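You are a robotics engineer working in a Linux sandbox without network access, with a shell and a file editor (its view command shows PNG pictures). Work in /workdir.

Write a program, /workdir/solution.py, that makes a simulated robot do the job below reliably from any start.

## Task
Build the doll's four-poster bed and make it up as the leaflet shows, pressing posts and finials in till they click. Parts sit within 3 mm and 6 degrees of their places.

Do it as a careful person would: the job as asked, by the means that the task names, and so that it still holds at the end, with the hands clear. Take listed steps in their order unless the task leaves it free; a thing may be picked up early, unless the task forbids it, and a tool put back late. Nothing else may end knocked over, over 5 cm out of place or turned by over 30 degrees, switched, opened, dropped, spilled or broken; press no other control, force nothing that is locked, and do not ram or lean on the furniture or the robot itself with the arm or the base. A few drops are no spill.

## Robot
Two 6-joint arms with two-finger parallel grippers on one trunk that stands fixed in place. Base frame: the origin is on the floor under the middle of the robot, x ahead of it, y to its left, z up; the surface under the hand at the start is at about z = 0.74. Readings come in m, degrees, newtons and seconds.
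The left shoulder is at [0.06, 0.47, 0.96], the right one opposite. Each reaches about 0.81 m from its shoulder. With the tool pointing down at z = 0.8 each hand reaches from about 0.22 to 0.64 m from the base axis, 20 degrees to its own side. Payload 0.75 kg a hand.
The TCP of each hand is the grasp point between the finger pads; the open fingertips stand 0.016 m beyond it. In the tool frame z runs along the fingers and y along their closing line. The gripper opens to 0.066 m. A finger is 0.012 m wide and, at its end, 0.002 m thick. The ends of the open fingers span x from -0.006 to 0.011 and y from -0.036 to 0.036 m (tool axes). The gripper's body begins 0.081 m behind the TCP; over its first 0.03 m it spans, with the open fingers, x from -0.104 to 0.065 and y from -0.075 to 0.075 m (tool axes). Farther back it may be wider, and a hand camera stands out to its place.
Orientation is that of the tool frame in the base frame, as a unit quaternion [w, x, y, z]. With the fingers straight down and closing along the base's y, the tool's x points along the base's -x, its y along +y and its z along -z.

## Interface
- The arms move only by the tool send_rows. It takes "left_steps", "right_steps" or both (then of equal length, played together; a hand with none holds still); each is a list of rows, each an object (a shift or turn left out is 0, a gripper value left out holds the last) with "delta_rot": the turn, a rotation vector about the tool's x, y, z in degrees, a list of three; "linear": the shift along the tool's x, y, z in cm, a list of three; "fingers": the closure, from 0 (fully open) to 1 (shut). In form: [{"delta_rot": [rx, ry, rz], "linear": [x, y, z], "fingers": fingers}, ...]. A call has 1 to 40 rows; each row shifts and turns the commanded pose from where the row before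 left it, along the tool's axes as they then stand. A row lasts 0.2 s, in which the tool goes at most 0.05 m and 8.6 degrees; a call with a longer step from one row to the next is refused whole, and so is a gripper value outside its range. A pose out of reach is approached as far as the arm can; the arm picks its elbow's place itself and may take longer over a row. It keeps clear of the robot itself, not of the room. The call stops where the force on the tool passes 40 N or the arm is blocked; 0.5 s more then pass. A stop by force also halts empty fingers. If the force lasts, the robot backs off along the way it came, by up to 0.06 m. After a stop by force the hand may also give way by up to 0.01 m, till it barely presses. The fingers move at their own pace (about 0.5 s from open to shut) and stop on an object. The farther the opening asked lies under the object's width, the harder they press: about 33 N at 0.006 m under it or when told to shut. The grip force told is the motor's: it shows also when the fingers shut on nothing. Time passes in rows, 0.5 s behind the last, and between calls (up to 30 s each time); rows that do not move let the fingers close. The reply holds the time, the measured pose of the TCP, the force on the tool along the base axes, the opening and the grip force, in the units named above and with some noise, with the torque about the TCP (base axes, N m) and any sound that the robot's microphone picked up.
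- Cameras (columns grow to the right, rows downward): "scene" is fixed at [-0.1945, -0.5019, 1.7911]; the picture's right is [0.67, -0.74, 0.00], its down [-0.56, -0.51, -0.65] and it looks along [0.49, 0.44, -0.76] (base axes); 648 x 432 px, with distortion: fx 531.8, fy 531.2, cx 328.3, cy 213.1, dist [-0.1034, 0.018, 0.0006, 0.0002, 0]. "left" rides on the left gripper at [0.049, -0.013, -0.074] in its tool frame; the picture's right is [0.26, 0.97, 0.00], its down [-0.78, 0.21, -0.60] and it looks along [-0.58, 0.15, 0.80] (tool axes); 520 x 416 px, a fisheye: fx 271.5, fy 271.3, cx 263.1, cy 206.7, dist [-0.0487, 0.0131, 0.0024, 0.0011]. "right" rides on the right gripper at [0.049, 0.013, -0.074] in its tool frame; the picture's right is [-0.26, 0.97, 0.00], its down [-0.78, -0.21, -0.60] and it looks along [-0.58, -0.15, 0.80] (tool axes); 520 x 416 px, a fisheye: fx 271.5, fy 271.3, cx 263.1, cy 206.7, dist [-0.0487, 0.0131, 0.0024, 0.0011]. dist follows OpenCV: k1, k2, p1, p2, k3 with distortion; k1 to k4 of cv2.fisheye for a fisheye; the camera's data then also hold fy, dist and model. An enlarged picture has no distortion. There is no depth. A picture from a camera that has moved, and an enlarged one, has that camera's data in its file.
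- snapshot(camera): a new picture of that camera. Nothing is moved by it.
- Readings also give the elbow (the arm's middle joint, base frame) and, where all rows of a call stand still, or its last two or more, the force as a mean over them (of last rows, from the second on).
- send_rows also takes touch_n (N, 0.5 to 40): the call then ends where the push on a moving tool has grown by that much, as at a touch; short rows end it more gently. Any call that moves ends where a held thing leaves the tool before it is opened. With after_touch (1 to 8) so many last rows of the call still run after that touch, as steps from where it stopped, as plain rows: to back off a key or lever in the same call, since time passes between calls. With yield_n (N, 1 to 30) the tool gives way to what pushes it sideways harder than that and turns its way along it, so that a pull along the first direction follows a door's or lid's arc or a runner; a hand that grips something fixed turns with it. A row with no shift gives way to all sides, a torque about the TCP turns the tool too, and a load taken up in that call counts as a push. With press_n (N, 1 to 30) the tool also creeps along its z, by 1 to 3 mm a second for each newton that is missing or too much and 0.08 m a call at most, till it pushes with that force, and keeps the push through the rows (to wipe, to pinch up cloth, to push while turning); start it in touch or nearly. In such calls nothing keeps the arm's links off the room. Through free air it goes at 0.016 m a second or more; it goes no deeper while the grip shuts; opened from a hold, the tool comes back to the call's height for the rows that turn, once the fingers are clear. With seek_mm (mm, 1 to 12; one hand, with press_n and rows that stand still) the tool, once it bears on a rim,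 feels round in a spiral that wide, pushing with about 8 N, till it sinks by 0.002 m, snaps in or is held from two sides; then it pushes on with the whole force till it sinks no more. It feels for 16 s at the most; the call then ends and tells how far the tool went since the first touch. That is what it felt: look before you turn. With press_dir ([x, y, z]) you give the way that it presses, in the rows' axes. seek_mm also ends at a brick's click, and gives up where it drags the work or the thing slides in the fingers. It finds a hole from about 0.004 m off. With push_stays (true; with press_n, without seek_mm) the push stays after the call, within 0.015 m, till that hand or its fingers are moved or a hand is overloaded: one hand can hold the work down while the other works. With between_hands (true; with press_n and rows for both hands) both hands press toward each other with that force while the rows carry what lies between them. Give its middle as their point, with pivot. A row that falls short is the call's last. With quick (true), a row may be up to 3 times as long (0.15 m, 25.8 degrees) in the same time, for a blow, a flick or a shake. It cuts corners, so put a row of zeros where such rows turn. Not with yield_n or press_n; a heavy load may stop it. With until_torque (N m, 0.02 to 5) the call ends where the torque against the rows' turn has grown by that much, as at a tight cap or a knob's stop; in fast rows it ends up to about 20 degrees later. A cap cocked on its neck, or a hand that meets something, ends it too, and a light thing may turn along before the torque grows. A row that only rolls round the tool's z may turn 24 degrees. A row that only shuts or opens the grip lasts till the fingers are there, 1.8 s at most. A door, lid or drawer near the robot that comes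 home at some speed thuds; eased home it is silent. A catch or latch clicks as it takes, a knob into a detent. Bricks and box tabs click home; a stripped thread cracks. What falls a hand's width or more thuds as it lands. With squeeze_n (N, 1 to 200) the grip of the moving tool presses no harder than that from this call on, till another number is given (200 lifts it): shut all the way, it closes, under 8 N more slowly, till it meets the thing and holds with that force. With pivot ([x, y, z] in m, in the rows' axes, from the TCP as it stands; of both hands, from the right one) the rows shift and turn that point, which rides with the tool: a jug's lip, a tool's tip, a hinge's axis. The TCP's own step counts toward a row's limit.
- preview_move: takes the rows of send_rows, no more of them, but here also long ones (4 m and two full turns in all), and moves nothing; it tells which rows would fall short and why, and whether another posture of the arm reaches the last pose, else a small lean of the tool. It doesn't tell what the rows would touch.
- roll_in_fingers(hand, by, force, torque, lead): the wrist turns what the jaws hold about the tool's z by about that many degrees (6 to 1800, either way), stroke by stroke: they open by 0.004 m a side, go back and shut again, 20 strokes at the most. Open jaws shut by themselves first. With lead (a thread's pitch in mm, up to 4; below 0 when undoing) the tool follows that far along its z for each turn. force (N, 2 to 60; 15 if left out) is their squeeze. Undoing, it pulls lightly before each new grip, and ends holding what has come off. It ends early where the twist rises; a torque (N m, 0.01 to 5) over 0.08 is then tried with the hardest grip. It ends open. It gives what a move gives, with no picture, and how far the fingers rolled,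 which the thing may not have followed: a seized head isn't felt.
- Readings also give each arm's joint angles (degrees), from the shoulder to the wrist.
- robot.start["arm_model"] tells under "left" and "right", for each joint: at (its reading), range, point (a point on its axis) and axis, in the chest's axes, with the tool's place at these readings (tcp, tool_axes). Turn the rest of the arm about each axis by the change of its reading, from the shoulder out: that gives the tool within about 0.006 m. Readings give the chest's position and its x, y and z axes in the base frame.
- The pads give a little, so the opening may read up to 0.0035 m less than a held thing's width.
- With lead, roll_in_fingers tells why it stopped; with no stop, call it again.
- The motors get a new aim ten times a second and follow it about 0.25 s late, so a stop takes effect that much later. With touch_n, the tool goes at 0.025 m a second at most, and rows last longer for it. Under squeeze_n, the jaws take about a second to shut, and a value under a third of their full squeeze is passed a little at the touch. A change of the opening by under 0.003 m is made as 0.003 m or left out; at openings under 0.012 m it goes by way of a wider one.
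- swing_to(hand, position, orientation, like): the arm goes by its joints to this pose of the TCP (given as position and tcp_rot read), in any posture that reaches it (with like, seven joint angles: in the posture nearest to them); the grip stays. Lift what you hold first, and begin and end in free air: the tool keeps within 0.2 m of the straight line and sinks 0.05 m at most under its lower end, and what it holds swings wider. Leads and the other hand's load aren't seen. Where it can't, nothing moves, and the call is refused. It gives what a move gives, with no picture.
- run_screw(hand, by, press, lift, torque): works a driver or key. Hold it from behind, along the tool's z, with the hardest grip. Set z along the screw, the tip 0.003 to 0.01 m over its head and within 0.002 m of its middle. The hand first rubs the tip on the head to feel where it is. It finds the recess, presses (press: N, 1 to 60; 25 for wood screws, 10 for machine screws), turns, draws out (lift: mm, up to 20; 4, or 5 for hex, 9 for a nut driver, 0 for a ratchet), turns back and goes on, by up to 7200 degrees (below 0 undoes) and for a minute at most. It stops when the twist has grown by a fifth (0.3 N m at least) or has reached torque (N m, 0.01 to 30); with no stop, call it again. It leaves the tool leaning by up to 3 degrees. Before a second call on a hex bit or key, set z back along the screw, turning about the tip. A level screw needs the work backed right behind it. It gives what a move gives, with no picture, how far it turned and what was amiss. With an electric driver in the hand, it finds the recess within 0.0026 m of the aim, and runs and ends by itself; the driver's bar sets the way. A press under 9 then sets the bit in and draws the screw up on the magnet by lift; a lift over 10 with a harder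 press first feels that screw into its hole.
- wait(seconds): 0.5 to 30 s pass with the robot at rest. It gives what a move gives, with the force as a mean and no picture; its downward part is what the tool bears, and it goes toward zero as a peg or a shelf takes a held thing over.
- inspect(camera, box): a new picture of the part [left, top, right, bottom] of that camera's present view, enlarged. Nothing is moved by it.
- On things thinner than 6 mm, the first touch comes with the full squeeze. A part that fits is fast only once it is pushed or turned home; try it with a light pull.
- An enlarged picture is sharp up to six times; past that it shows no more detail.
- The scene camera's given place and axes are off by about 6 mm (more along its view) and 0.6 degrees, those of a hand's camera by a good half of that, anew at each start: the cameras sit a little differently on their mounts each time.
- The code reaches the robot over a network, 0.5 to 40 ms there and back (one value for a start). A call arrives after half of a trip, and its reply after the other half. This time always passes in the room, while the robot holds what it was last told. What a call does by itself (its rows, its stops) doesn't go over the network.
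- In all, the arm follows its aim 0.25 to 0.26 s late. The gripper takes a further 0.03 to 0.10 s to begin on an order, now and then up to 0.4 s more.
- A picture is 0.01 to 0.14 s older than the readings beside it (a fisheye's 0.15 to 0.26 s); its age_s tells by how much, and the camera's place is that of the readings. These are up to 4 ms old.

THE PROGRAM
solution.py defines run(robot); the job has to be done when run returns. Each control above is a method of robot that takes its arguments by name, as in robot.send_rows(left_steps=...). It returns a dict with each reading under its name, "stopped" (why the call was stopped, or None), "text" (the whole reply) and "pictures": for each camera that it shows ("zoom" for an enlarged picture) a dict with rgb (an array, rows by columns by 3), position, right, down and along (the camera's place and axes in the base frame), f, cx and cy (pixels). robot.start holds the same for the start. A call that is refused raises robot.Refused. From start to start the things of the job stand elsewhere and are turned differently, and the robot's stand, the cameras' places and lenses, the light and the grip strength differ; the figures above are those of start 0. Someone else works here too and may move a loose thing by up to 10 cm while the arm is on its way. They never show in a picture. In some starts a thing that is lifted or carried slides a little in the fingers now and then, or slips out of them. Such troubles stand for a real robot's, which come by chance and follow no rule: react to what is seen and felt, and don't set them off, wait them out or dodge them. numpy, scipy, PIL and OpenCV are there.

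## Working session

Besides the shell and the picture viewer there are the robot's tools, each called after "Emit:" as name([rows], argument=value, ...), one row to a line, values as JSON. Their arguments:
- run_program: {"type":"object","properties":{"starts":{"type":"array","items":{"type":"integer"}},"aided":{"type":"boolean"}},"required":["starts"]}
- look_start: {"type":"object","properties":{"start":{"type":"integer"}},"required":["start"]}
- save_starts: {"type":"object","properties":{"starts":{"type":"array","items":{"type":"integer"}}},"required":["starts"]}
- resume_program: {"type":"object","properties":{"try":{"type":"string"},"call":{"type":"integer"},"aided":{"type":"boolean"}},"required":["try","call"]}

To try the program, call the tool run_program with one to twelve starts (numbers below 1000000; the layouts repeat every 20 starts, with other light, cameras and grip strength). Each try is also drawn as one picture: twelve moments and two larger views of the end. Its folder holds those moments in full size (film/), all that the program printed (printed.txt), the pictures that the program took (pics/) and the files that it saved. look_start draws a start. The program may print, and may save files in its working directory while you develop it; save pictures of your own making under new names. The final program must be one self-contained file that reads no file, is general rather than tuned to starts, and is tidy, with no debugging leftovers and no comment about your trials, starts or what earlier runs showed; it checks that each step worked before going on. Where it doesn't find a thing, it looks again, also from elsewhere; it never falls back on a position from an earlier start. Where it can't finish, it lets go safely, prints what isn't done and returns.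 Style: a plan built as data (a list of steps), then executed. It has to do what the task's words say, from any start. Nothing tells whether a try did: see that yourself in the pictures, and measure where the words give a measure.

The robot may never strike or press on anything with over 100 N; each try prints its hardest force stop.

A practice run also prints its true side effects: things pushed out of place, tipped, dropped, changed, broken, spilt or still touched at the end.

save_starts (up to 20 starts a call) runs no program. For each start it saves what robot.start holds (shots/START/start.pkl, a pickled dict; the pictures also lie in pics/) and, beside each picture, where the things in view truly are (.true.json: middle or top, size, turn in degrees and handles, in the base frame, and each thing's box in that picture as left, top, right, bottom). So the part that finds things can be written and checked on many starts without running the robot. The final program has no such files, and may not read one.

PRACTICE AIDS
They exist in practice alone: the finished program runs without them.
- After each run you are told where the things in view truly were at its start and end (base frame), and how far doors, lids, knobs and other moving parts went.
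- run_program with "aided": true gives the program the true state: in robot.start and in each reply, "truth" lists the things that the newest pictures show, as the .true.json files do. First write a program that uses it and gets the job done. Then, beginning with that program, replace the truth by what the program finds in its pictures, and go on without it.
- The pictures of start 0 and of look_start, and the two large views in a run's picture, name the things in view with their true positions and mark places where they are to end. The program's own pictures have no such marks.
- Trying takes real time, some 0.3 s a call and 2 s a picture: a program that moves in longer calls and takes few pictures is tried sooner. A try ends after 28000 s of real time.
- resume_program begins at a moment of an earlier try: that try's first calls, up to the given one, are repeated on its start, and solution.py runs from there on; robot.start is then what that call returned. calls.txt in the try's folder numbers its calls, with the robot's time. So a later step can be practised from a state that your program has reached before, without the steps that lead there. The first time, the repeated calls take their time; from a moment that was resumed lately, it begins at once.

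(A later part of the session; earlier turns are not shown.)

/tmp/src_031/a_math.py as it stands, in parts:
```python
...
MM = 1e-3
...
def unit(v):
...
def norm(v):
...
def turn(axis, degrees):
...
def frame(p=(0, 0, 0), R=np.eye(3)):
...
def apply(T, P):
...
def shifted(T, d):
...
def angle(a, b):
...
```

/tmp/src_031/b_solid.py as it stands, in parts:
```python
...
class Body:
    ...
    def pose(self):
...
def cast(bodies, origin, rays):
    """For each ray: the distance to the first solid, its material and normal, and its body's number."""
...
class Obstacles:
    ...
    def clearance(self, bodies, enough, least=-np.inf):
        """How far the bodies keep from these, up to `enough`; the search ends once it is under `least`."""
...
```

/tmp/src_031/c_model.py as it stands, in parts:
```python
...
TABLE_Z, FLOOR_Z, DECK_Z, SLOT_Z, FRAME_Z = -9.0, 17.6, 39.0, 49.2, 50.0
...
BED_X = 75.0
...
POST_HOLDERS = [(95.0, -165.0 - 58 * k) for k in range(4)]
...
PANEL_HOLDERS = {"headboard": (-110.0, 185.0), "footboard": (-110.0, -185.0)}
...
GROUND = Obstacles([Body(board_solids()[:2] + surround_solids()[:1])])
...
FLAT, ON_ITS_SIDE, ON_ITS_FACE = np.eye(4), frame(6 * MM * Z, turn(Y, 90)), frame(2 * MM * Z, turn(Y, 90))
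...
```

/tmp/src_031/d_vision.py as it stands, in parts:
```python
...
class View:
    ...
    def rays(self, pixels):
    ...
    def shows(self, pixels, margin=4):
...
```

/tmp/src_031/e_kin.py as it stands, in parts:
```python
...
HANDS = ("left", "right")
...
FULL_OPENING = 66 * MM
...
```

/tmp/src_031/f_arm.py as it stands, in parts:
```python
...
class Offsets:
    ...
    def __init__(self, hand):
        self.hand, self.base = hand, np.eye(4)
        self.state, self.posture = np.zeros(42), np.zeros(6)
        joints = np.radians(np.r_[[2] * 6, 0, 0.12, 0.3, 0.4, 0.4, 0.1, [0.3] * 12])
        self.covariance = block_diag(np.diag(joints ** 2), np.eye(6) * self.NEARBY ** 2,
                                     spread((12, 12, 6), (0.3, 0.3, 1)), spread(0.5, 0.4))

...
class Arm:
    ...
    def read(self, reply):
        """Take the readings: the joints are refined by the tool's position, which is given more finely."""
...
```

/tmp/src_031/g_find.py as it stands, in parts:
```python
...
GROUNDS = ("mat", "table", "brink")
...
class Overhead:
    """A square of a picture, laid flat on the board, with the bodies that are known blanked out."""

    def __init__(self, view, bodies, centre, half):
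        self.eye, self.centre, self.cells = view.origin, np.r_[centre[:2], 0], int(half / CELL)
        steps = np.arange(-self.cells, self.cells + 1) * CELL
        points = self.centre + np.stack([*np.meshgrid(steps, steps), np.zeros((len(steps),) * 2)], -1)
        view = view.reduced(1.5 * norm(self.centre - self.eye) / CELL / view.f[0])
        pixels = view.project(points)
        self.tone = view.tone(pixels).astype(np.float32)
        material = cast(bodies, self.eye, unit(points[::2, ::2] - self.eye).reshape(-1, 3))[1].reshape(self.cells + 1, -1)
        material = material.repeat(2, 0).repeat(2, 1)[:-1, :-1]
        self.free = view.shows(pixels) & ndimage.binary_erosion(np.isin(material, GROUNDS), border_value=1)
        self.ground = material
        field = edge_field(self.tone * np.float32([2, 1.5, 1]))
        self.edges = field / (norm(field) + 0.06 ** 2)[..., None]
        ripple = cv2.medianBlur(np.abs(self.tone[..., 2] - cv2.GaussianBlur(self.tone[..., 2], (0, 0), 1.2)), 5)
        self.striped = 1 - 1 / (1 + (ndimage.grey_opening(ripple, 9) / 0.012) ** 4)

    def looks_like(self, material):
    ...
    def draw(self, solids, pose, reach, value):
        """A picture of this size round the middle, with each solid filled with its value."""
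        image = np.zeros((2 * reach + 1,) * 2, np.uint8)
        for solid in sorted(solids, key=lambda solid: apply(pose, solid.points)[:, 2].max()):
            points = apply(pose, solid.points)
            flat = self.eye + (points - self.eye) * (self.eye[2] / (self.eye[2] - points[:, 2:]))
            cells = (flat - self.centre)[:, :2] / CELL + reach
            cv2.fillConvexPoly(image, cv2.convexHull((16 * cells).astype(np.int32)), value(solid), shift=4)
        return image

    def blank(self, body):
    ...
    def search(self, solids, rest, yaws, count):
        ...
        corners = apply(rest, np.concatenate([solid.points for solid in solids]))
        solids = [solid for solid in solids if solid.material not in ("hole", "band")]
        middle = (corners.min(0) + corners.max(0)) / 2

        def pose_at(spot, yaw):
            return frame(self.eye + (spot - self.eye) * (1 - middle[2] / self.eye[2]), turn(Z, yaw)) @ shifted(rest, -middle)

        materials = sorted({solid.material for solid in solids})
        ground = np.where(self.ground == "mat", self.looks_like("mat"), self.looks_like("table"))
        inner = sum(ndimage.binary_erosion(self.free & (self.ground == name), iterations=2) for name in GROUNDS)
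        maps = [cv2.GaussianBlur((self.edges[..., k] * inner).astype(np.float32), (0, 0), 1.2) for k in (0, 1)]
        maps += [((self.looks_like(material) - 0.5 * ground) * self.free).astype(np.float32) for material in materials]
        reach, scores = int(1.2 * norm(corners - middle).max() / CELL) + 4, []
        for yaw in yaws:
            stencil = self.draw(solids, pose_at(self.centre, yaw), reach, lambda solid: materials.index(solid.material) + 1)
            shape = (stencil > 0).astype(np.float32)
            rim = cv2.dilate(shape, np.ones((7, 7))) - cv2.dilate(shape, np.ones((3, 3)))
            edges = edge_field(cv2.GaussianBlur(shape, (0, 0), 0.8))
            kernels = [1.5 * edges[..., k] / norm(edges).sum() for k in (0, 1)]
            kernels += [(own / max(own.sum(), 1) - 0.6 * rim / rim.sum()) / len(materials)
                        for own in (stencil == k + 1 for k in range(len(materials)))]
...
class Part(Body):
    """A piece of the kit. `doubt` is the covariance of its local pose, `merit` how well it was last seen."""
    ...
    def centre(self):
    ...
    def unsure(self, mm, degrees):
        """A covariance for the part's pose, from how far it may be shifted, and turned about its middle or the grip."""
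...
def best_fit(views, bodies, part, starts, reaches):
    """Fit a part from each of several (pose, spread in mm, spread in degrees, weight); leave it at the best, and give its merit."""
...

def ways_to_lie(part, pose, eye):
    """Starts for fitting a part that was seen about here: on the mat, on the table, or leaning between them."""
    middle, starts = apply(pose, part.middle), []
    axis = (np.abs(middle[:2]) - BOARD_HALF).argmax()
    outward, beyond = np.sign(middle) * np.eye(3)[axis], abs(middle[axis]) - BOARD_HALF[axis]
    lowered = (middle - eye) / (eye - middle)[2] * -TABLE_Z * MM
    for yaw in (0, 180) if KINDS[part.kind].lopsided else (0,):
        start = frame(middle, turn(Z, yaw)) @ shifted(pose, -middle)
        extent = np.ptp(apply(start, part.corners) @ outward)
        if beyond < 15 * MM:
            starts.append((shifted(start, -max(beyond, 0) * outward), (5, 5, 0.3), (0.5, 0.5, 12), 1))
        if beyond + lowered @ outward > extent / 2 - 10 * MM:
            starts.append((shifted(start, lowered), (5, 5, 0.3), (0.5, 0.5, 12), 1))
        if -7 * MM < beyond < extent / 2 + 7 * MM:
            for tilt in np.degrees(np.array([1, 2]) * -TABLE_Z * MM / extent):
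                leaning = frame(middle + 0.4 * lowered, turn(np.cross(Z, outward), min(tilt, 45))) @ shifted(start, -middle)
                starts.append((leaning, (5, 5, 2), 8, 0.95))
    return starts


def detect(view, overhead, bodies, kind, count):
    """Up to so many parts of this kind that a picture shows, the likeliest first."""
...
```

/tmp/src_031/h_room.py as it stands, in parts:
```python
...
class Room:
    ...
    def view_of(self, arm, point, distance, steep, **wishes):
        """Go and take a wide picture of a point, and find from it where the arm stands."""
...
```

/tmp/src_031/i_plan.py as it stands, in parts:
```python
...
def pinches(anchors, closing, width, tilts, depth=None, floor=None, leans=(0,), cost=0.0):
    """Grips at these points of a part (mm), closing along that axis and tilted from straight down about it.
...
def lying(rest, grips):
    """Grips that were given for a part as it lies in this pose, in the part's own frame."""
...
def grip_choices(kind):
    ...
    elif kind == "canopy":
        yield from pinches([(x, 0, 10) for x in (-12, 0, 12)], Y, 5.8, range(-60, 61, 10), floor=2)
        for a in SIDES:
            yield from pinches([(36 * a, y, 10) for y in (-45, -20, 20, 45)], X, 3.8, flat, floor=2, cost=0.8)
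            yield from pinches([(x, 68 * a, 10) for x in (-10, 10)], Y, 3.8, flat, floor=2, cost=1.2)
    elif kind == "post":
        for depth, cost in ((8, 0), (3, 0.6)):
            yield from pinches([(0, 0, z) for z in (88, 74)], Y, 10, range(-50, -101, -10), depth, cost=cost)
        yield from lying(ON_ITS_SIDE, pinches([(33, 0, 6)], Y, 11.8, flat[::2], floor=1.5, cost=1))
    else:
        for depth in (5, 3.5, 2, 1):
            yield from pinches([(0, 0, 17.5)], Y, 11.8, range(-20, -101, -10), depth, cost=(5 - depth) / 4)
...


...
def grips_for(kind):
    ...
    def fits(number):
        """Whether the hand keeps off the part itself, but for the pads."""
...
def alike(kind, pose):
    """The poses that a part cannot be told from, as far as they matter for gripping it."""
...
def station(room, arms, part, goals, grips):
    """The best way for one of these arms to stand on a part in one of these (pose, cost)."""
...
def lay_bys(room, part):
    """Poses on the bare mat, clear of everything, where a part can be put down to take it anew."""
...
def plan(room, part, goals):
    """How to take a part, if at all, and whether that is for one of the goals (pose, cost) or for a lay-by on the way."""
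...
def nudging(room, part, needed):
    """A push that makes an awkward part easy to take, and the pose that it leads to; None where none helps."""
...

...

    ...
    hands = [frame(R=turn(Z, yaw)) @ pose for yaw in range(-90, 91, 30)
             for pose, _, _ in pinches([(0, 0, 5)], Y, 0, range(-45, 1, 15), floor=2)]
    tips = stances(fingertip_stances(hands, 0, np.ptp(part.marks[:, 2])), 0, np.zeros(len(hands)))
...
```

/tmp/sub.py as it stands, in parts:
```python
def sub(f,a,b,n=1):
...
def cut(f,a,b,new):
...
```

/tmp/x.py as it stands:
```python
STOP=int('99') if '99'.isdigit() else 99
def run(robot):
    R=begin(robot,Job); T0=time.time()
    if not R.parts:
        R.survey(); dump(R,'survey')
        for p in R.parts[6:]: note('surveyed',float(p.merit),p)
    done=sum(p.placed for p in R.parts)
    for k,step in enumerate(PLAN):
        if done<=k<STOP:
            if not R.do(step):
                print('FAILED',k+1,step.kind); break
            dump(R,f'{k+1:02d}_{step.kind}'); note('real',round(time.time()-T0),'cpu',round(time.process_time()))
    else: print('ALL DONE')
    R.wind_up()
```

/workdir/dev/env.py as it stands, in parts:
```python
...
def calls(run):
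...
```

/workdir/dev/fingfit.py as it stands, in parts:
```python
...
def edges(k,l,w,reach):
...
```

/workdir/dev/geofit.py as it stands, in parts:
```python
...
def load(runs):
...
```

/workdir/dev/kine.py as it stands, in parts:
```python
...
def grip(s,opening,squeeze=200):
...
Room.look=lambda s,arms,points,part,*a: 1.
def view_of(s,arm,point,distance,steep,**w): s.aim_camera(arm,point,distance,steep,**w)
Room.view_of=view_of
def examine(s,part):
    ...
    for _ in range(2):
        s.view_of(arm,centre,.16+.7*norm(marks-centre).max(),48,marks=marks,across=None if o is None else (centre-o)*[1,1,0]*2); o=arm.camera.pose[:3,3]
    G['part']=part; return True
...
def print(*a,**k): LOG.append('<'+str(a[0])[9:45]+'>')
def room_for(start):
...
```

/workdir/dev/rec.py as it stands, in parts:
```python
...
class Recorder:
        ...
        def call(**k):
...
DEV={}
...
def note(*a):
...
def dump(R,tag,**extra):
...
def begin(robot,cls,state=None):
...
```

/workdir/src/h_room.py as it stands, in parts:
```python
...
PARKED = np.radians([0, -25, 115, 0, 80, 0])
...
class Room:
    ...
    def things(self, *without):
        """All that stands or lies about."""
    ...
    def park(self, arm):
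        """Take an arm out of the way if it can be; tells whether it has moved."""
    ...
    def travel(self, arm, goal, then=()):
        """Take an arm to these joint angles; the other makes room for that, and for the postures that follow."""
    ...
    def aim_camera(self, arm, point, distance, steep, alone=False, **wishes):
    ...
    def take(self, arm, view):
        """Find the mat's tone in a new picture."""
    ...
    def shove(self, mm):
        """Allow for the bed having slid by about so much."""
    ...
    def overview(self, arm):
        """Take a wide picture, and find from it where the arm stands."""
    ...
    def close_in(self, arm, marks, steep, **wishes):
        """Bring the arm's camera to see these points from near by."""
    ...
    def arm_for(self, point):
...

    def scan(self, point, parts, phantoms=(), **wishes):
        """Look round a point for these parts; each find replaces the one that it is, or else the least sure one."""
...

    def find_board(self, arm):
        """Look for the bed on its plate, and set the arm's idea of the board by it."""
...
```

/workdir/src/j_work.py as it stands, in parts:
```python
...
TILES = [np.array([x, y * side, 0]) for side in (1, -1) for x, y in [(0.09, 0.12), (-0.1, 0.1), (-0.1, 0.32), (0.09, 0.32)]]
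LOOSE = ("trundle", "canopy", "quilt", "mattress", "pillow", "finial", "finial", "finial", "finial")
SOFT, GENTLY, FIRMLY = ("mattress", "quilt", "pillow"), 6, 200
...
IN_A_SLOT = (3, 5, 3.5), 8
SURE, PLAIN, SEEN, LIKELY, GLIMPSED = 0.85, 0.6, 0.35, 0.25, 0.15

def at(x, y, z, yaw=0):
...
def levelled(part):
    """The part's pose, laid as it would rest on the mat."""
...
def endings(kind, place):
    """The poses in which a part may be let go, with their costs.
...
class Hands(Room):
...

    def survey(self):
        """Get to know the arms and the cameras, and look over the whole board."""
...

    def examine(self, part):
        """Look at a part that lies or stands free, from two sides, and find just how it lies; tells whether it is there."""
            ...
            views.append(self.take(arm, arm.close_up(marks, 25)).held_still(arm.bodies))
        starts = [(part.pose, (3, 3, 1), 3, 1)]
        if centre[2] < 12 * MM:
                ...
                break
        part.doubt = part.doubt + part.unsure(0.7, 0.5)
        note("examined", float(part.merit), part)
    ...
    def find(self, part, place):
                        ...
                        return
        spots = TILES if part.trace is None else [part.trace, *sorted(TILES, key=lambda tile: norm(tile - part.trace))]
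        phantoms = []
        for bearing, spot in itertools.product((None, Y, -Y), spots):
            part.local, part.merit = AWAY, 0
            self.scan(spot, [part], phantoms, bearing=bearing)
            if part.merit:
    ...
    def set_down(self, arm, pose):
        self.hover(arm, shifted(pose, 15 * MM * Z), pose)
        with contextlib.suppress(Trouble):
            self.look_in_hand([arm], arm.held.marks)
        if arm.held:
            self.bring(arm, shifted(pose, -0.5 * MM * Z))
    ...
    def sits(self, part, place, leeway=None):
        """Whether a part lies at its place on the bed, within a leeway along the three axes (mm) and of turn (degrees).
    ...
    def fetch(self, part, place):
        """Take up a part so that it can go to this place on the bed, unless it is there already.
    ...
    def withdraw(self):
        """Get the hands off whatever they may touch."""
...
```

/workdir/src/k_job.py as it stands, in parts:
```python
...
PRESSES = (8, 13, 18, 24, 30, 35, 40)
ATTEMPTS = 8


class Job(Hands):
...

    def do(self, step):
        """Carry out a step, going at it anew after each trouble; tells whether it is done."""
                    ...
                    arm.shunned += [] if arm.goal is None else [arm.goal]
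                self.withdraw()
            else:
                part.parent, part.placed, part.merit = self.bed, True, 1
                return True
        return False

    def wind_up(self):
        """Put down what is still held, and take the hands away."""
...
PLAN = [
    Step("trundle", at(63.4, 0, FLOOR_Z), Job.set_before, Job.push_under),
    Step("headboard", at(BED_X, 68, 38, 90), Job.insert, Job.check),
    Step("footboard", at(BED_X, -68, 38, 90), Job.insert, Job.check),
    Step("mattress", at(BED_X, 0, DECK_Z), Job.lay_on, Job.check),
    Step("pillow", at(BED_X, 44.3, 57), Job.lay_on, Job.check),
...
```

```bash
cd /workdir; grep -l "slipped\|slid" runs/0[23]*/log.txt; for r in $(grep -l "slipped\|slid" runs/0[23]*/log.txt); do echo == $r; grep -B5 -A5 "slipped\|slid" $r | cut -c1-200 | head -24; done
```

```text
runs/031_start18/log.txt
runs/031_start4/log.txt
runs/031_start8/log.txt
== runs/031_start18/log.txt
[163 301] plan right 1.61 True 43 45
[168 320] seen 0.20 footboard@[-111.  -180.    14.9] yaw179.0 tilt3.1 (true [-110 -185   17] 0 0)
[171 323] seen 0.16 footboard@[-111.  -180.    14.9] yaw179.1 tilt3.1 (true [-110 -185   17] 0 0)
[174 327] gripped 0.9mm 3.1mm 4.0mm
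[177 329] in hand 0.34 footboard@[-106.1 -183.    45. ] yaw-178.7 tilt17.7 (true [-110 -186   43] -1 1) bed@[53.6 -0.5 25. ] yaw0.1 tilt0.0
[177 329] TROUBLE the footboard has slid in the fingers
[183 346] in hand 0.45 footboard@[ 76.  -70.7  80.4] yaw-91.4 tilt17.5 (true [ 77 -73  78] 88 18) bed@[53.7 -0.4 25. ] yaw0.1 tilt0.0 (true [53  0 25] 0 0)
[183 346] TROUBLE the footboard has slid in the fingers
[186 357] in hand 0.41 footboard@[-118.5  -38.    32.9] yaw-31.4 tilt44.7 (true [-117  -39   32] 150 45) bed@[53.7 -0.4 25. ] yaw0.1 tilt0.0
[187 359] brought [0.5 0.7 0.5] [ 0.21 -0.3  -0.12] [-2.7 -3.   2.7]
[197 379] examined 0.69 footboard@[-121.7  -39.2    2. ] yaw151.2 tilt88.7 (true [-122  -39    2] 151 90)
[197 379] nudge left 0.37 [-1.8 -5.1 -0. ] [-0.   -0.    8.59] [-12.7 -12.7   0. ] [0. 0. 0.]
[214 418] examined 0.52 footboard@[-122.8  -42.1    3. ] yaw138.2 tilt88.7 (true [-122  -41    2] 152 90)
== runs/031_start4/log.txt
[202 349] seen 0.87 mattress@[-30.  204.6   9. ] yaw-180.0 tilt0.8 (true [-30 205   9] 0 0)
[205 351] seen 0.94 mattress@[-29.9 204.6   9. ] yaw180.0 tilt0.8 (true [-30 205   9] 0 0)
[207 354] gripped 0.9mm 56.4mm 56.0mm
[210 356] in hand 0.92 mattress@[-30.2 205.7  31.9] yaw180.0 tilt0.6 (true [-30 206  33] 0 0) bed@[54.8 -0.4 25. ] yaw0.0 tilt0.0 (true [55  0 25] 0 0)
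  [212 370.1] stopped in row 15 (left hand): the held thing left the tool; the commanded pose is now the measured one
[213 371] TROUBLE the mattress has slipped out of the fingers
[219 384] examined 0.52 mattress@[75.8  3.2 48.4] yaw-1.3 tilt2.3 (true [67  1 52] -1 10)
[219 384] plan right 6.37 False 49 50
[223 403] seen 0.12 mattress@[75.6  3.2 48.6] yaw-1.2 tilt2.4 (true [67  1 52] -1 10)
[223 403] TROUBLE the mattress is not where it was
[232 418] examined 0.71 mattress@[69.5  1.4 50.7] yaw-2.2 tilt9.2 (true [67  1 52] -1 10)
== runs/031_start8/log.txt
[529 870] seen 0.31 post@[  94.9 -280.8   59.6] yaw-45.1 tilt0.1 (true [  95 -281   59] 0 0)
[532 873] seen 0.29 post@[  94.7 -280.7   60. ] yaw-45.3 tilt0.2 (true [  95 -281   59] 0 0)
[536 877] gripped 0.5mm 9.1mm 10.0mm
[539 880] in hand 0.59 post@[  94.2 -281.2   86. ] yaw-44.7 tilt1.3 (true [  95 -282   84] 0 1) bed@[53.5  3.3 25. ] yaw0.3 tilt0.0 (true [54  3 25] 0 0)
  [540 888.3] stopped in row 33 (right hand): the held thing left the tool; the commanded pose is now the measured one
[540 888] TROUBLE the post has slipped out of the fingers
[549 903] examined 0.81 post@[ -23.9 -131.2    7.1] yaw-16.8 tilt90.2 (true [ -24 -131    6] 127 90)
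[549 903] plan right 1.75 True 16 80
[553 914] seen 0.82 post@[ -23.7 -131.3    7.2] yaw37.1 tilt90.1 (true [ -24 -131    6] 127 90)
[556 917] seen 0.60 post@[ -23.8 -131.2    7.3] yaw37.3 tilt90.1 (true [ -24 -131    6] 127 90)
[558 919] gripped 0.4mm 9.1mm 10.0mm
```

```bash
cd /workdir; export OMP_NUM_THREADS=1 OPENBLAS_NUM_THREADS=1; cat > /tmp/e4.py <<'EOF'
exec(open('/tmp/sub.py').read())
G='src/g_find.py'
sub(G,'''    """A square of a picture, laid flat on the board, with the bodies that are known blanked out."""''','''    """A square of a picture, laid flat at the height of its centre; `ground` is what should show in it, where that counts."""''')
sub(G,'view.origin, np.r_[centre[:2], 0], int','view.origin, centre, int')
cut(G,'        material = cast(bodies, self.eye','        field = edge_field','''        rays = unit(points[::2, ::2] - self.eye).reshape(-1, 3)
        depth, material, _, _ = cast(bodies, self.eye, rays)
        above = self.eye[2] + depth * rays[:, 2] - centre[2]
        material[~((-35 * MM < above) & (above < 6 * MM) if centre[2] else np.isin(material, GROUNDS))] = ""
        self.ground = material.reshape(self.cells + 1, -1).repeat(2, 0).repeat(2, 1)[:-1, :-1]
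        self.free = view.shows(pixels) & ndimage.binary_erosion(self.ground != "", border_value=1)
''')
sub(G,'''(self.eye[2] / (self.eye[2] - points[:, 2:]))''','''((self.eye - self.centre)[2] / (self.eye[2] - points[:, 2:]))''')
sub(G,'''            return frame(self.eye + (spot - self.eye) * (1 - middle[2] / self.eye[2]), turn(Z, yaw)) @ shifted(rest, -middle)''',
'''            return frame(spot + (self.eye - spot) * middle[2] / (self.eye - spot)[2], turn(Z, yaw)) @ shifted(rest, -middle)''')
cut(G,'        ground = np.where(self.ground','        reach, scores','''        areas = {name: self.ground == name for name in set(self.ground[self.free])}
        ground = sum(area * self.looks_like("table" if name == "brink" else name) for name, area in areas.items())
        inner = sum(ndimage.binary_erosion(self.free & area, iterations=2) for area in areas.values())
        maps = [cv2.GaussianBlur((self.edges[..., k] * inner).astype(np.float32), (0, 0), 1.2) for k in (0, 1)]
        for material in materials:
            telling = self.free & ~ndimage.binary_dilation(self.ground == material)
            maps.append(((self.looks_like(material) - 0.5 * ground) * telling).astype(np.float32))
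''')
sub(G,'''        if beyond < 15 * MM:
''','''        if middle[2] > FLOOR_Z * MM:
            starts += [(pose, 5, 10, 0.9) for pose in tipped(part, start, 14)]
        if beyond < 15 * MM:
''')
sub(G,'''def ways_to_lie(part, pose, eye):
    """Starts for fitting a part that was seen about here: on the mat, on the table, or leaning between them."""''','''def tipped(part, pose, degrees):
    """The pose, and four more that are tipped about the part's middle."""
    middle = apply(pose, part.middle)
    return [frame(middle, turn(axis, degrees)) @ shifted(pose, -middle) for axis in (0 * X, X, -X, Y, -Y)]


def ways_to_lie(part, pose, eye):
    """Starts for fitting a part that was seen about here: on the mat, on the table, leaning between them, or on the bed."""''')
R='src/h_room.py'
cut(R,'    def scan(self','    def find_board(','''    def scan(self, point, parts, levels=(0,), phantoms=(), **wishes):
        """Look round a point for these parts, lying at these heights; each find replaces the one that it is, or the least sure one."""
        arm = self.arm_for(point)
        self.park(arm.other)
        self.aim_camera(arm, point, 0.3, 75, **wishes)
        if arm.opening < 0.9 * FULL_OPENING:
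            arm.grip(FULL_OPENING)
        view, bodies = self.overview(arm), [body for body in self.bodies() if body not in parts]
        for level in levels:
            overhead = Overhead(view, bodies, np.r_[point[:2], level], 0.17)
            for phantom in phantoms:
                overhead.blank(phantom)
            for kind in dict.fromkeys(part.kind for part in parts):
                wanted = [part for part in parts if part.kind == kind]
                for found in detect(view, overhead, bodies, kind, len(wanted)):
                    part = min(wanted, key=lambda part: (norm(part.centre - found.centre) > 12 * MM, part.merit))
                    if found.merit > part.merit:
                        part.local, part.doubt, part.merit = found.local, found.doubt, found.merit
                        wanted.remove(part)
                    if found.merit > 0.45:
                        overhead.blank(found)

''')
W='src/j_work.py'
sub(W,'''LOOSE = (''','''LEVELS = np.array([0, FLOOR_Z, 46, 64]) * MM  # the mat, the plate, the bed's frame, the bedding
LOOSE = (''')
sub(W,'''        spots = TILES if part.trace is None else [part.trace, *sorted(TILES, key=lambda tile: norm(tile - part.trace))]
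''','''        spots = [*TILES, BED_X * MM * X]
        if part.trace is not None:
            spots = [part.trace, *sorted(spots, key=lambda spot: norm(spot - part.trace))]
''')
sub(W,'''self.scan(spot, [part], phantoms, bearing=bearing)''','''self.scan(spot, [part], LEVELS if norm(spot - self.bed.centre) < 0.2 else LEVELS[:1], phantoms, bearing=bearing)''')
cut(W,'        starts = [(part.pose, (3, 3, 1)','        part.doubt = part.doubt + part.unsure(0.7','''        lying = ways_to_lie(part, levelled(part), part.centre + Z) if centre[2] < 12 * MM else []
        likely = [(part.pose, (3, 3, 1), 3, 0.9 if lying else 1), *lying]
        further = likely + [(pose, 4, 8, 0.85) for pose in tipped(part, part.pose, 12)[1:]]
        shifts = 6 * MM * np.array([0 * X, X, -X, Y, -Y])
        for starts in (likely, [(shifted(pose, shift), *rest) for pose, *rest in further for shift in shifts]):
            part.merit = best_fit(views, self.things(), part, starts, (2, 1.2, 0.6, 0.3))
            if part.merit > PLAIN:
                break
        part.local = shifted(part.local, max(-GROUND.clearance([part], 0), 0) * Z)
''')
sub('src/i_plan.py','''        yield from lying(ON_ITS_SIDE, pinches([(33, 0, 6)], Y, 11.8, flat[::2], floor=1.5, cost=1))''','''        for x, width in ((33, 11.8), (50, 11.6), (73, 10.5)):
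            yield from lying(ON_ITS_SIDE, pinches([(x, 0, 6)], Y, width, flat[::2], floor=1.5, cost=1))''')
sub('dev/kine.py','''def view_of(s,arm,point,distance,steep,**w): s.aim_camera(arm,point,distance,steep,**w)
Room.view_of=view_of''','''Room.overview=lambda s,arm: None''')
sub('dev/kine.py','''s.view_of(arm,centre,.16+.7*norm(marks-centre).max(),48,marks=marks,across=None if o is None else (centre-o)*[1,1,0]*2)''','''s.close_in(arm,marks,48,across=None if o is None else centre-o)''')
EOF
python3 /tmp/e4.py; cat > /tmp/t.py <<'EOF'
__name__='x'
exec(open('/workdir/dev/kine.py').read())
P=builtins.print
R=room_for(3); rng=np.random.default_rng(0)
for kind,step in (('headboard',PLAN[1]),('footboard',PLAN[2])):
    part=[p for p in R.parts if p.kind==kind][0]; home=part.local
    g=grips_for(kind); n=np.flatnonzero(g.widths>.05); P(kind,'fits',[g.fits(k) for k in n])
    L=lay_bys(R,part)
    for k in rng.choice(len(L),8):
        part.local=L[k][0]; t=time.time()
        way,final=plan(R,part,endings(kind,step.place)); 
        st=station(R,R.arms,part,[(p,0) for p in alike(kind,part.pose)],g)
        P(kind,(part.centre*1e3).round(),round(np.degrees(np.arctan2(part.pose[1,2],part.pose[0,2]))),way and (way.arm.hand,round(way.cost,1),final,round(angle(way.take[:3,2],-Z)),round(angle(way.leave[:3,2],-Z))),st and round(st.cost,1),round(time.time()-t,1))
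    part.local=home
EOF
python3 /tmp/t.py
```

```text
headboard fits [True, True, True, True, True, True, True, True, True, True, True, True, True, True, True, True, True, True, True, True, True, True, True, True, True, True]
headboard [ 80. 160.   2.] -90 ('left', np.float64(3.5), True, 0, 90) 1.6 0.1
headboard [-80. -80.   2.] -60 ('right', np.float64(1.7), False, 0, 0) 1.6 0.5
headboard [-80. -80.   2.] -120 ('right', np.float64(1.6), False, 0, 0) 1.5 0.4
headboard [-80. -80.   2.] 120 ('left', np.float64(2.6), True, 30, 60) 1.5 0.1
headboard [-80. -80.   2.] 120 ('left', np.float64(2.6), True, 30, 60) 1.5 0.1
headboard [-80. -80.   2.] 0 ('right', np.float64(1.6), False, 0, 0) 1.5 0.4
headboard [-80. -80.   2.] 30 ('right', np.float64(1.5), False, 0, 0) 1.5 0.4
headboard [-80. -80.   2.] 0 ('right', np.float64(1.6), False, 0, 0) 1.5 0.4
footboard fits [True, True, True, True, True, True, True, True, True, True, True, True, True, True, True, True, True, True, True, True, True, True, True, True, True, True]
footboard [-80. -80.   2.] 30 ('right', np.float64(1.5), False, 0, 0) 1.5 0.5
footboard [120. 160.   2.] 0 ('left', np.float64(2.0), False, 10, 10) 1.7 0.6
footboard [ 80. 160.   2.] -90 ('left', np.float64(1.7), False, 0, 0) 1.6 0.6
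footboard [120. 200.   2.] 0 ('left', np.float64(1.8), False, 10, 10) 1.6 0.5
footboard [-40. 320.   2.] 180 ('left', np.float64(4.1), True, 40, 50) 1.5 0.3
footboard [ 80. 160.   2.] 180 ('left', np.float64(4.0), True, 40, 50) 1.6 0.1
footboard [120. 200.   2.] 180 ('left', np.float64(4.3), True, 40, 50) 1.6 0.3
footboard [ 80. 200.   2.] 150 ('left', np.float64(1.7), False, 10, 10) 1.5 0.5
```

```bash
cd /workdir; export OMP_NUM_THREADS=1; cat > /tmp/t.py <<'EOF'
exec(open('/workdir/dev/env.py').read())
# which things changed place between consecutive sightings while no hand was near
import os
for d in sorted(glob.glob('/workdir/runs/0[23]*')):
    if not os.path.exists(d+'/calls.pkl'): continue
    f=open(d+'/calls.pkl','rb'); last={}; out=[]; k=0; hands=[]
    while True:
        try: n,a,r=pickle.load(f)
        except EOFError: break
        k+=1
        if not isinstance(r,dict): continue
        if 'left_position' in r: hands.append((k,r['left_position'],r['right_position']))
        for t in r.get('truth') or []:
            if t['name'] in('brass finial','bed post'): continue
            c=np.array(t['centre'])
            if t['name'] in last:
                k0,c0=last[t['name']]
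                if norm(c-c0)>.012:
                    near=min([norm(np.array(p)-c0) for kk,*ps in hands if kk>=k0-2 for p in ps] or [9])
                    if near>.045: out.append(f"{t['name']} {k0}-{k} by {norm(c-c0)*1e3:.0f} near {near*1e3:.0f}")
            last[t['name']]=(k,c)
    print(os.path.basename(d),k,out[:4])
EOF
timeout 560 python3 /tmp/t.py
```

```text
020_start35 48 []
020_start4 48 []
021_start0 45 []
021_start10 45 []
021_start13 45 []
021_start16 45 []
021_start21 45 []
021_start34 45 []
022_start41 222 ['linen trundle 52-53 by 24 near 55', 'linen trundle 55-56 by 24 near 55', 'canopy frame 197-198 by 25 near 64', 'canopy frame 200-201 by 26 near 64']
022_start42 223 ['linen trundle 52-53 by 24 near 46', 'linen trundle 55-56 by 23 near 45']
023_start41 57 ['linen trundle 53-54 by 22 near 48', 'linen trundle 56-57 by 587 near 47']
023_start44 56 ['linen trundle 52-53 by 24 near 46', 'linen trundle 55-56 by 497 near 47']
024_start41 165 ['linen trundle 19-20 by 23 near 48', 'linen trundle 22-23 by 120 near 47', 'linen trundle 23-24 by 70 near 54']
025_start41 277 ['linen trundle 18-19 by 22 near 47', 'linen trundle 21-22 by 124 near 46', 'linen trundle 22-23 by 81 near 54']
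026_start41 138 []
027_start41 198 []
028_start41 223 ['canopy frame 84-85 by 25 near 64', 'canopy frame 87-88 by 283 near 64']
029_start41 5 []
030_start20 291 []
030_start24 109 ['linen trundle 52-53 by 24 near 45']
030_start26 265 []
030_start30 415 []
030_start33 326 ['linen trundle 53-54 by 25 near 46']
030_start54 392 ['linen trundle 57-58 by 76 near 52']
031_start0 1019 ['linen trundle 52-53 by 23 near 49', 'linen trundle 55-56 by 100 near 49', 'linen trundle 59-60 by 16 near 49', 'canopy frame 673-674 by 24 near 62']
031_start13 966 ['linen trundle 53-54 by 23 near 50', 'linen trundle 56-57 by 84 near 50', 'linen trundle 60-61 by 15 near 47', 'canopy frame 667-668 by 25 near 46']
031_start14 667 []
031_start15 1021 ['linen trundle 53-54 by 24 near 55', 'linen trundle 56-57 by 137 near 55', 'striped mattress 282-283 by 21 near 46']
031_start16 962 ['linen trundle 53-54 by 23 near 52', 'linen trundle 56-57 by 152 near 52', 'linen trundle 60-61 by 12 near 50', 'patchwork quilt 312-313 by 84 near 49']
031_start18 460 ['linen trundle 62-63 by 24 near 58', 'linen trundle 65-66 by 147 near 57', 'linen trundle 71-72 by 18 near 59']
031_start21 1063 ['linen trundle 52-53 by 22 near 55', 'linen trundle 55-56 by 115 near 55', 'canopy frame 655-656 by 26 near 64', 'canopy frame 658-659 by 282 near 64']
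031_start22 875 ['linen trundle 54-55 by 22 near 49', 'linen trundle 57-58 by 97 near 48', 'linen trundle 62-63 by 16 near 46']
031_start25 899 ['linen trundle 53-54 by 20 near 47', 'linen trundle 56-57 by 182 near 48', 'linen trundle 57-58 by 83 near 52', 'canopy frame 698-699 by 24 near 65']
031_start4 1052 ['linen trundle 55-56 by 24 near 52', 'linen trundle 58-59 by 120 near 52', 'linen trundle 59-60 by 52 near 49', 'linen trundle 62-63 by 13 near 48']
031_start7 818 ['linen trundle 52-53 by 23 near 46', 'linen trundle 55-56 by 95 near 47', 'linen trundle 59-60 by 18 near 46']
031_start8 1272 ['linen trundle 52-53 by 24 near 45', 'linen trundle 55-56 by 93 near 45', 'linen trundle 58-59 by 12 near 46', 'canopy frame 912-913 by 23 near 48']
```

```bash
cd /workdir; export OMP_NUM_THREADS=1; sed -i 's/near>.045/near>.07/; s/runs\/0\[23\]\*/runs\/03*/' /tmp/t.py; timeout 560 python3 /tmp/t.py
```

```text
030_start20 291 []
030_start24 109 []
030_start26 265 []
030_start30 415 []
030_start33 326 []
030_start54 392 []
031_start0 1019 []
031_start13 966 []
031_start14 667 []
031_start15 1021 []
031_start16 962 []
031_start18 460 []
031_start21 1063 []
031_start22 875 []
031_start25 899 []
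031_start4 1052 []
031_start7 818 []
031_start8 1272 []
```

```bash
cd /workdir; export OMP_NUM_THREADS=1; cat > /tmp/t.py <<'EOF'
exec(open('/workdir/dev/env.py').read())
import os,re
for d in sorted(glob.glob('/workdir/runs/03*')):
    f=open(d+'/calls.pkl','rb'); last=[]; out=[]; k=0; held=0; bed=[]; seen={}
    while True:
        try: n,a,r=pickle.load(f)
        except EOFError: break
        k+=1
        if not isinstance(r,dict): continue
        if 'left_position' in r and any(r[h+'_grip_force']>2 for h in HANDS): held=k
        for t in r.get('truth') or []:
            c=np.array(t['centre'])
            if t['name']=='bed frame': bed.append(c)
            if t['name'] in('brass finial','bed post'): continue
            if t['name'] in seen:
                k0,c0=seen[t['name']]
                if norm(c-c0)>.008 and abs(c[2]-c0[2])<.0095 and c[2]<.765 and c0[2]<.765: out.append(f"{t['name']} {k0}-{k} by {norm(c-c0)*1e3:.0f}")
            seen[t['name']]=(k,c)
    print(os.path.basename(d),k,(np.ptp(bed,axis=0)*1e3).round(),out[:4])
EOF
timeout 560 python3 /tmp/t.py
```

```text
030_start20 291 [0. 0. 0.] []
030_start24 109 [0. 0. 0.] []
030_start26 265 [0. 0. 0.] []
030_start30 415 [1. 0. 0.] []
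030_start33 326 [0. 0. 0.] []
030_start54 392 [0. 0. 0.] []
031_start0 1019 [1. 0. 0.] []
031_start13 966 [1. 1. 0.] ['patchwork quilt 354-355 by 14']
031_start14 667 [0. 0. 0.] []
031_start15 1021 [0. 0. 0.] ['bed pillow 336-337 by 76']
031_start16 962 [1. 0. 0.] ['patchwork quilt 312-313 by 84']
031_start18 460 [1. 1. 0.] ['footboard 189-190 by 8', 'footboard 270-271 by 14']
031_start21 1063 [0. 0. 0.] []
031_start22 875 [1. 0. 0.] []
031_start25 899 [0. 1. 0.] []
031_start4 1052 [1. 1. 0.] []
031_start7 818 [0. 0. 0.] []
031_start8 1272 [0. 3. 0.] []
```

```bash
cd /workdir; export OMP_NUM_THREADS=1 OPENBLAS_NUM_THREADS=1; cat > /tmp/e5.py <<'EOF'
exec(open('/tmp/sub.py').read())
W='src/j_work.py'; J='src/k_job.py'
sub('src/i_plan.py','range(-45, 1, 15), floor=2)]','range(-45, 1, 15), floor=1.5)]')
cut(W,'    def survey(self)','    def examine(','''    def persist(self, action, *arguments, attempts=ATTEMPTS):
        """Carry out an action, going at it anew after each trouble; tells whether it is done."""
        for arm in self.arms:
            arm.shunned, arm.clicked = [], False
        for self.setbacks in range(attempts):
            try:
                action(*arguments)
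                return True
            except Trouble as trouble:
                print(f"Trouble: {trouble}.")
                note("TROUBLE", str(trouble))
                for arm in self.arms:
                    arm.shunned += [] if arm.goal is None else [arm.goal]
                self.shove(1.5)
                self.withdraw()
        return False

    def survey(self):
        """Get to know the arms and the cameras, and look over the whole board; tells whether both arms can work."""
        loose = [Part(kind) for kind in LOOSE]
        self.parts = [*(Part("post", at(x, y, 0), 1) for x, y in POST_HOLDERS),
                      *(Part(kind, at(x, y, 0), 1) for kind, (x, y) in PANEL_HOLDERS.items()), *loose]
        if not all(self.persist(arm.follow, [PARKED]) for arm in self.arms):
            return False
        for arm in self.arms:
            if not self.persist(self.calibrate, arm):
                return False
            for tile in TILES:
                if tile[1] * arm.side > 0:
                    self.persist(self.scan, tile, [part for part in loose if part.merit < SURE], attempts=2)
            self.persist(self.park, arm)
        return True

''')
sub(W,'''SURE, PLAIN,''','''ATTEMPTS = 10
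SURE, PLAIN,''')
sub(J,'ATTEMPTS = 8\n','')
sub('src/f_arm.py','self.hand, self.base = hand, np.eye(4)','self.hand, self.base = hand, frame([-0.5, 0, -0.75])')
cut(J,'    def do(self, step):','    def wind_up(','''    def install(self, step, part):
        """Bring a part to its place, unless it is there already, and see that it sits."""
        taken = not part.begun and self.fetch(part, step.place)
        if taken:
            step.put(self, *taken)
        part.begun = True
        step.finish(self, part, step.place)
        part.parent, part.placed, part.merit = self.bed, True, 1

    def do(self, step):
        """Carry out a step of the plan with the part that is known best; tells whether it is done."""
        part = max((part for part in self.parts if part.kind == step.kind and not part.placed), key=lambda part: part.merit)
        return self.persist(self.install, step, part)

''')
sub(J,'''            with contextlib.suppress(Trouble):
                self.travel(arm, PARKED)
''','''        self.withdraw()
        for arm in 2 * self.arms:
            with contextlib.suppress(Trouble):
                self.park(arm)
''')
open('/workdir/src/k_job.py','a').write('''

def run(robot):
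    job = Job(robot)
    undone = list(itertools.dropwhile(job.do, PLAN)) if job.survey() else PLAN
    job.wind_up()
    print(f"Not done: {', '.join(step.kind for step in undone)}." if undone else "The bed is built and made up.")
''')
EOF
python3 /tmp/e5.py
cat > dev/x5.py <<'EOF'
# dev only: practise picking up again; each part is let fall once on its way
RNG=np.random.default_rng(int(time.time()))
_follow=Arm.follow
def follow(s,path,free=True):
    if s.held and len(path)>8 and not getattr(s.held,'fell',False) and __import__('sys')._getframe(3).f_code.co_name=='hover' and not DEV['R'].setbacks:
        s.held.fell=True
        if RNG.random()<DROP:
            C=np.array([apply(s.offsets.pose(q)@s.held.local,s.held.middle) for q in path]); d=norm((C-DEV['R'].bed.centre)[:,:2])
            near=np.flatnonzero(d<.13); want=RNG.uniform(d.min(),.15); k=int(np.abs(d-want).argmin())
            _follow(s,path[:k+1],free); note('LET FALL',s.held)
            s.grip(min(s.opening+.012,.066)); s.call(s.robot.wait,seconds=.5); s.grip(0)
            note('did not fall'); path=path[k:]
    _follow(s,path,free)
Arm.follow=follow
DROP=1
def run(robot):
    R=begin(robot,Job); T0=time.time()
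    if not R.parts:
        R.survey(); dump(R,'survey')
    done=sum(p.placed for p in R.parts)
    for k,step in enumerate(PLAN):
        if done<=k<int('__STOP__'):
            if not R.do(step):
                print('FAILED',k+1,step.kind); note('FAILED',k+1,step.kind); dump(R,f'f{k+1:02d}'); break
            dump(R,f'{k+1:02d}_{step.kind}'); note('real',round(time.time()-T0),'cpu',round(time.process_time()))
    else: print('ALL DONE')
    R.wind_up()
EOF
cat > dev/b5.sh <<'EOF'
#!/bin/bash
cd /workdir; sed "s/__STOP__/${1:-99}/g" dev/x5.py > /tmp/x.py; dev/build.sh dev/rec.py /tmp/x.py
EOF
chmod +x dev/b5.sh; python3 dev/kine.py 3 12; dev/b.sh
```

```text
12 |tru l0.3(10>10) |hea l0.2(15>15) |foo r0.4(30>30) |mat l2.2(30>30) |pil l2.0(10>11) |qui l2.0(40>40) |pos r0.6(50>50) pr0.3 |pos r1.3(60>60) pl0.3 |pos r0.5(50>50) pr0.2 |pos r0.5(50>50) pl0.2 |can r1.2(20>20) |fin l1.4(32>60) pr0.3 |fin l1.3(41>50) pl0.3 |fin r1.5(10>80) pr0.2 |fin ? 320 2156 57
3 |tru l0.3(10>10) |hea l0.2(15>15) |foo r0.4(30>30) |mat l2.1(40>40) |pil l1.6(20>20) |qui l2.2(40>40) |pos r0.6(50>50) pr0.3 |pos r1.3(60>60) pl0.3 |pos r0.5(50>50) pr0.2 |pos r0.5(50>50) pl0.2 |can r1.1(20>20) |fin l1.6(30>60) pr0.3 |fin l1.2(20>70) pl0.3 |fin r1.3(20>70) pr0.2 |fin r1.4(20>70) pl0.2 347 2329 61
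2329 solution.py
```

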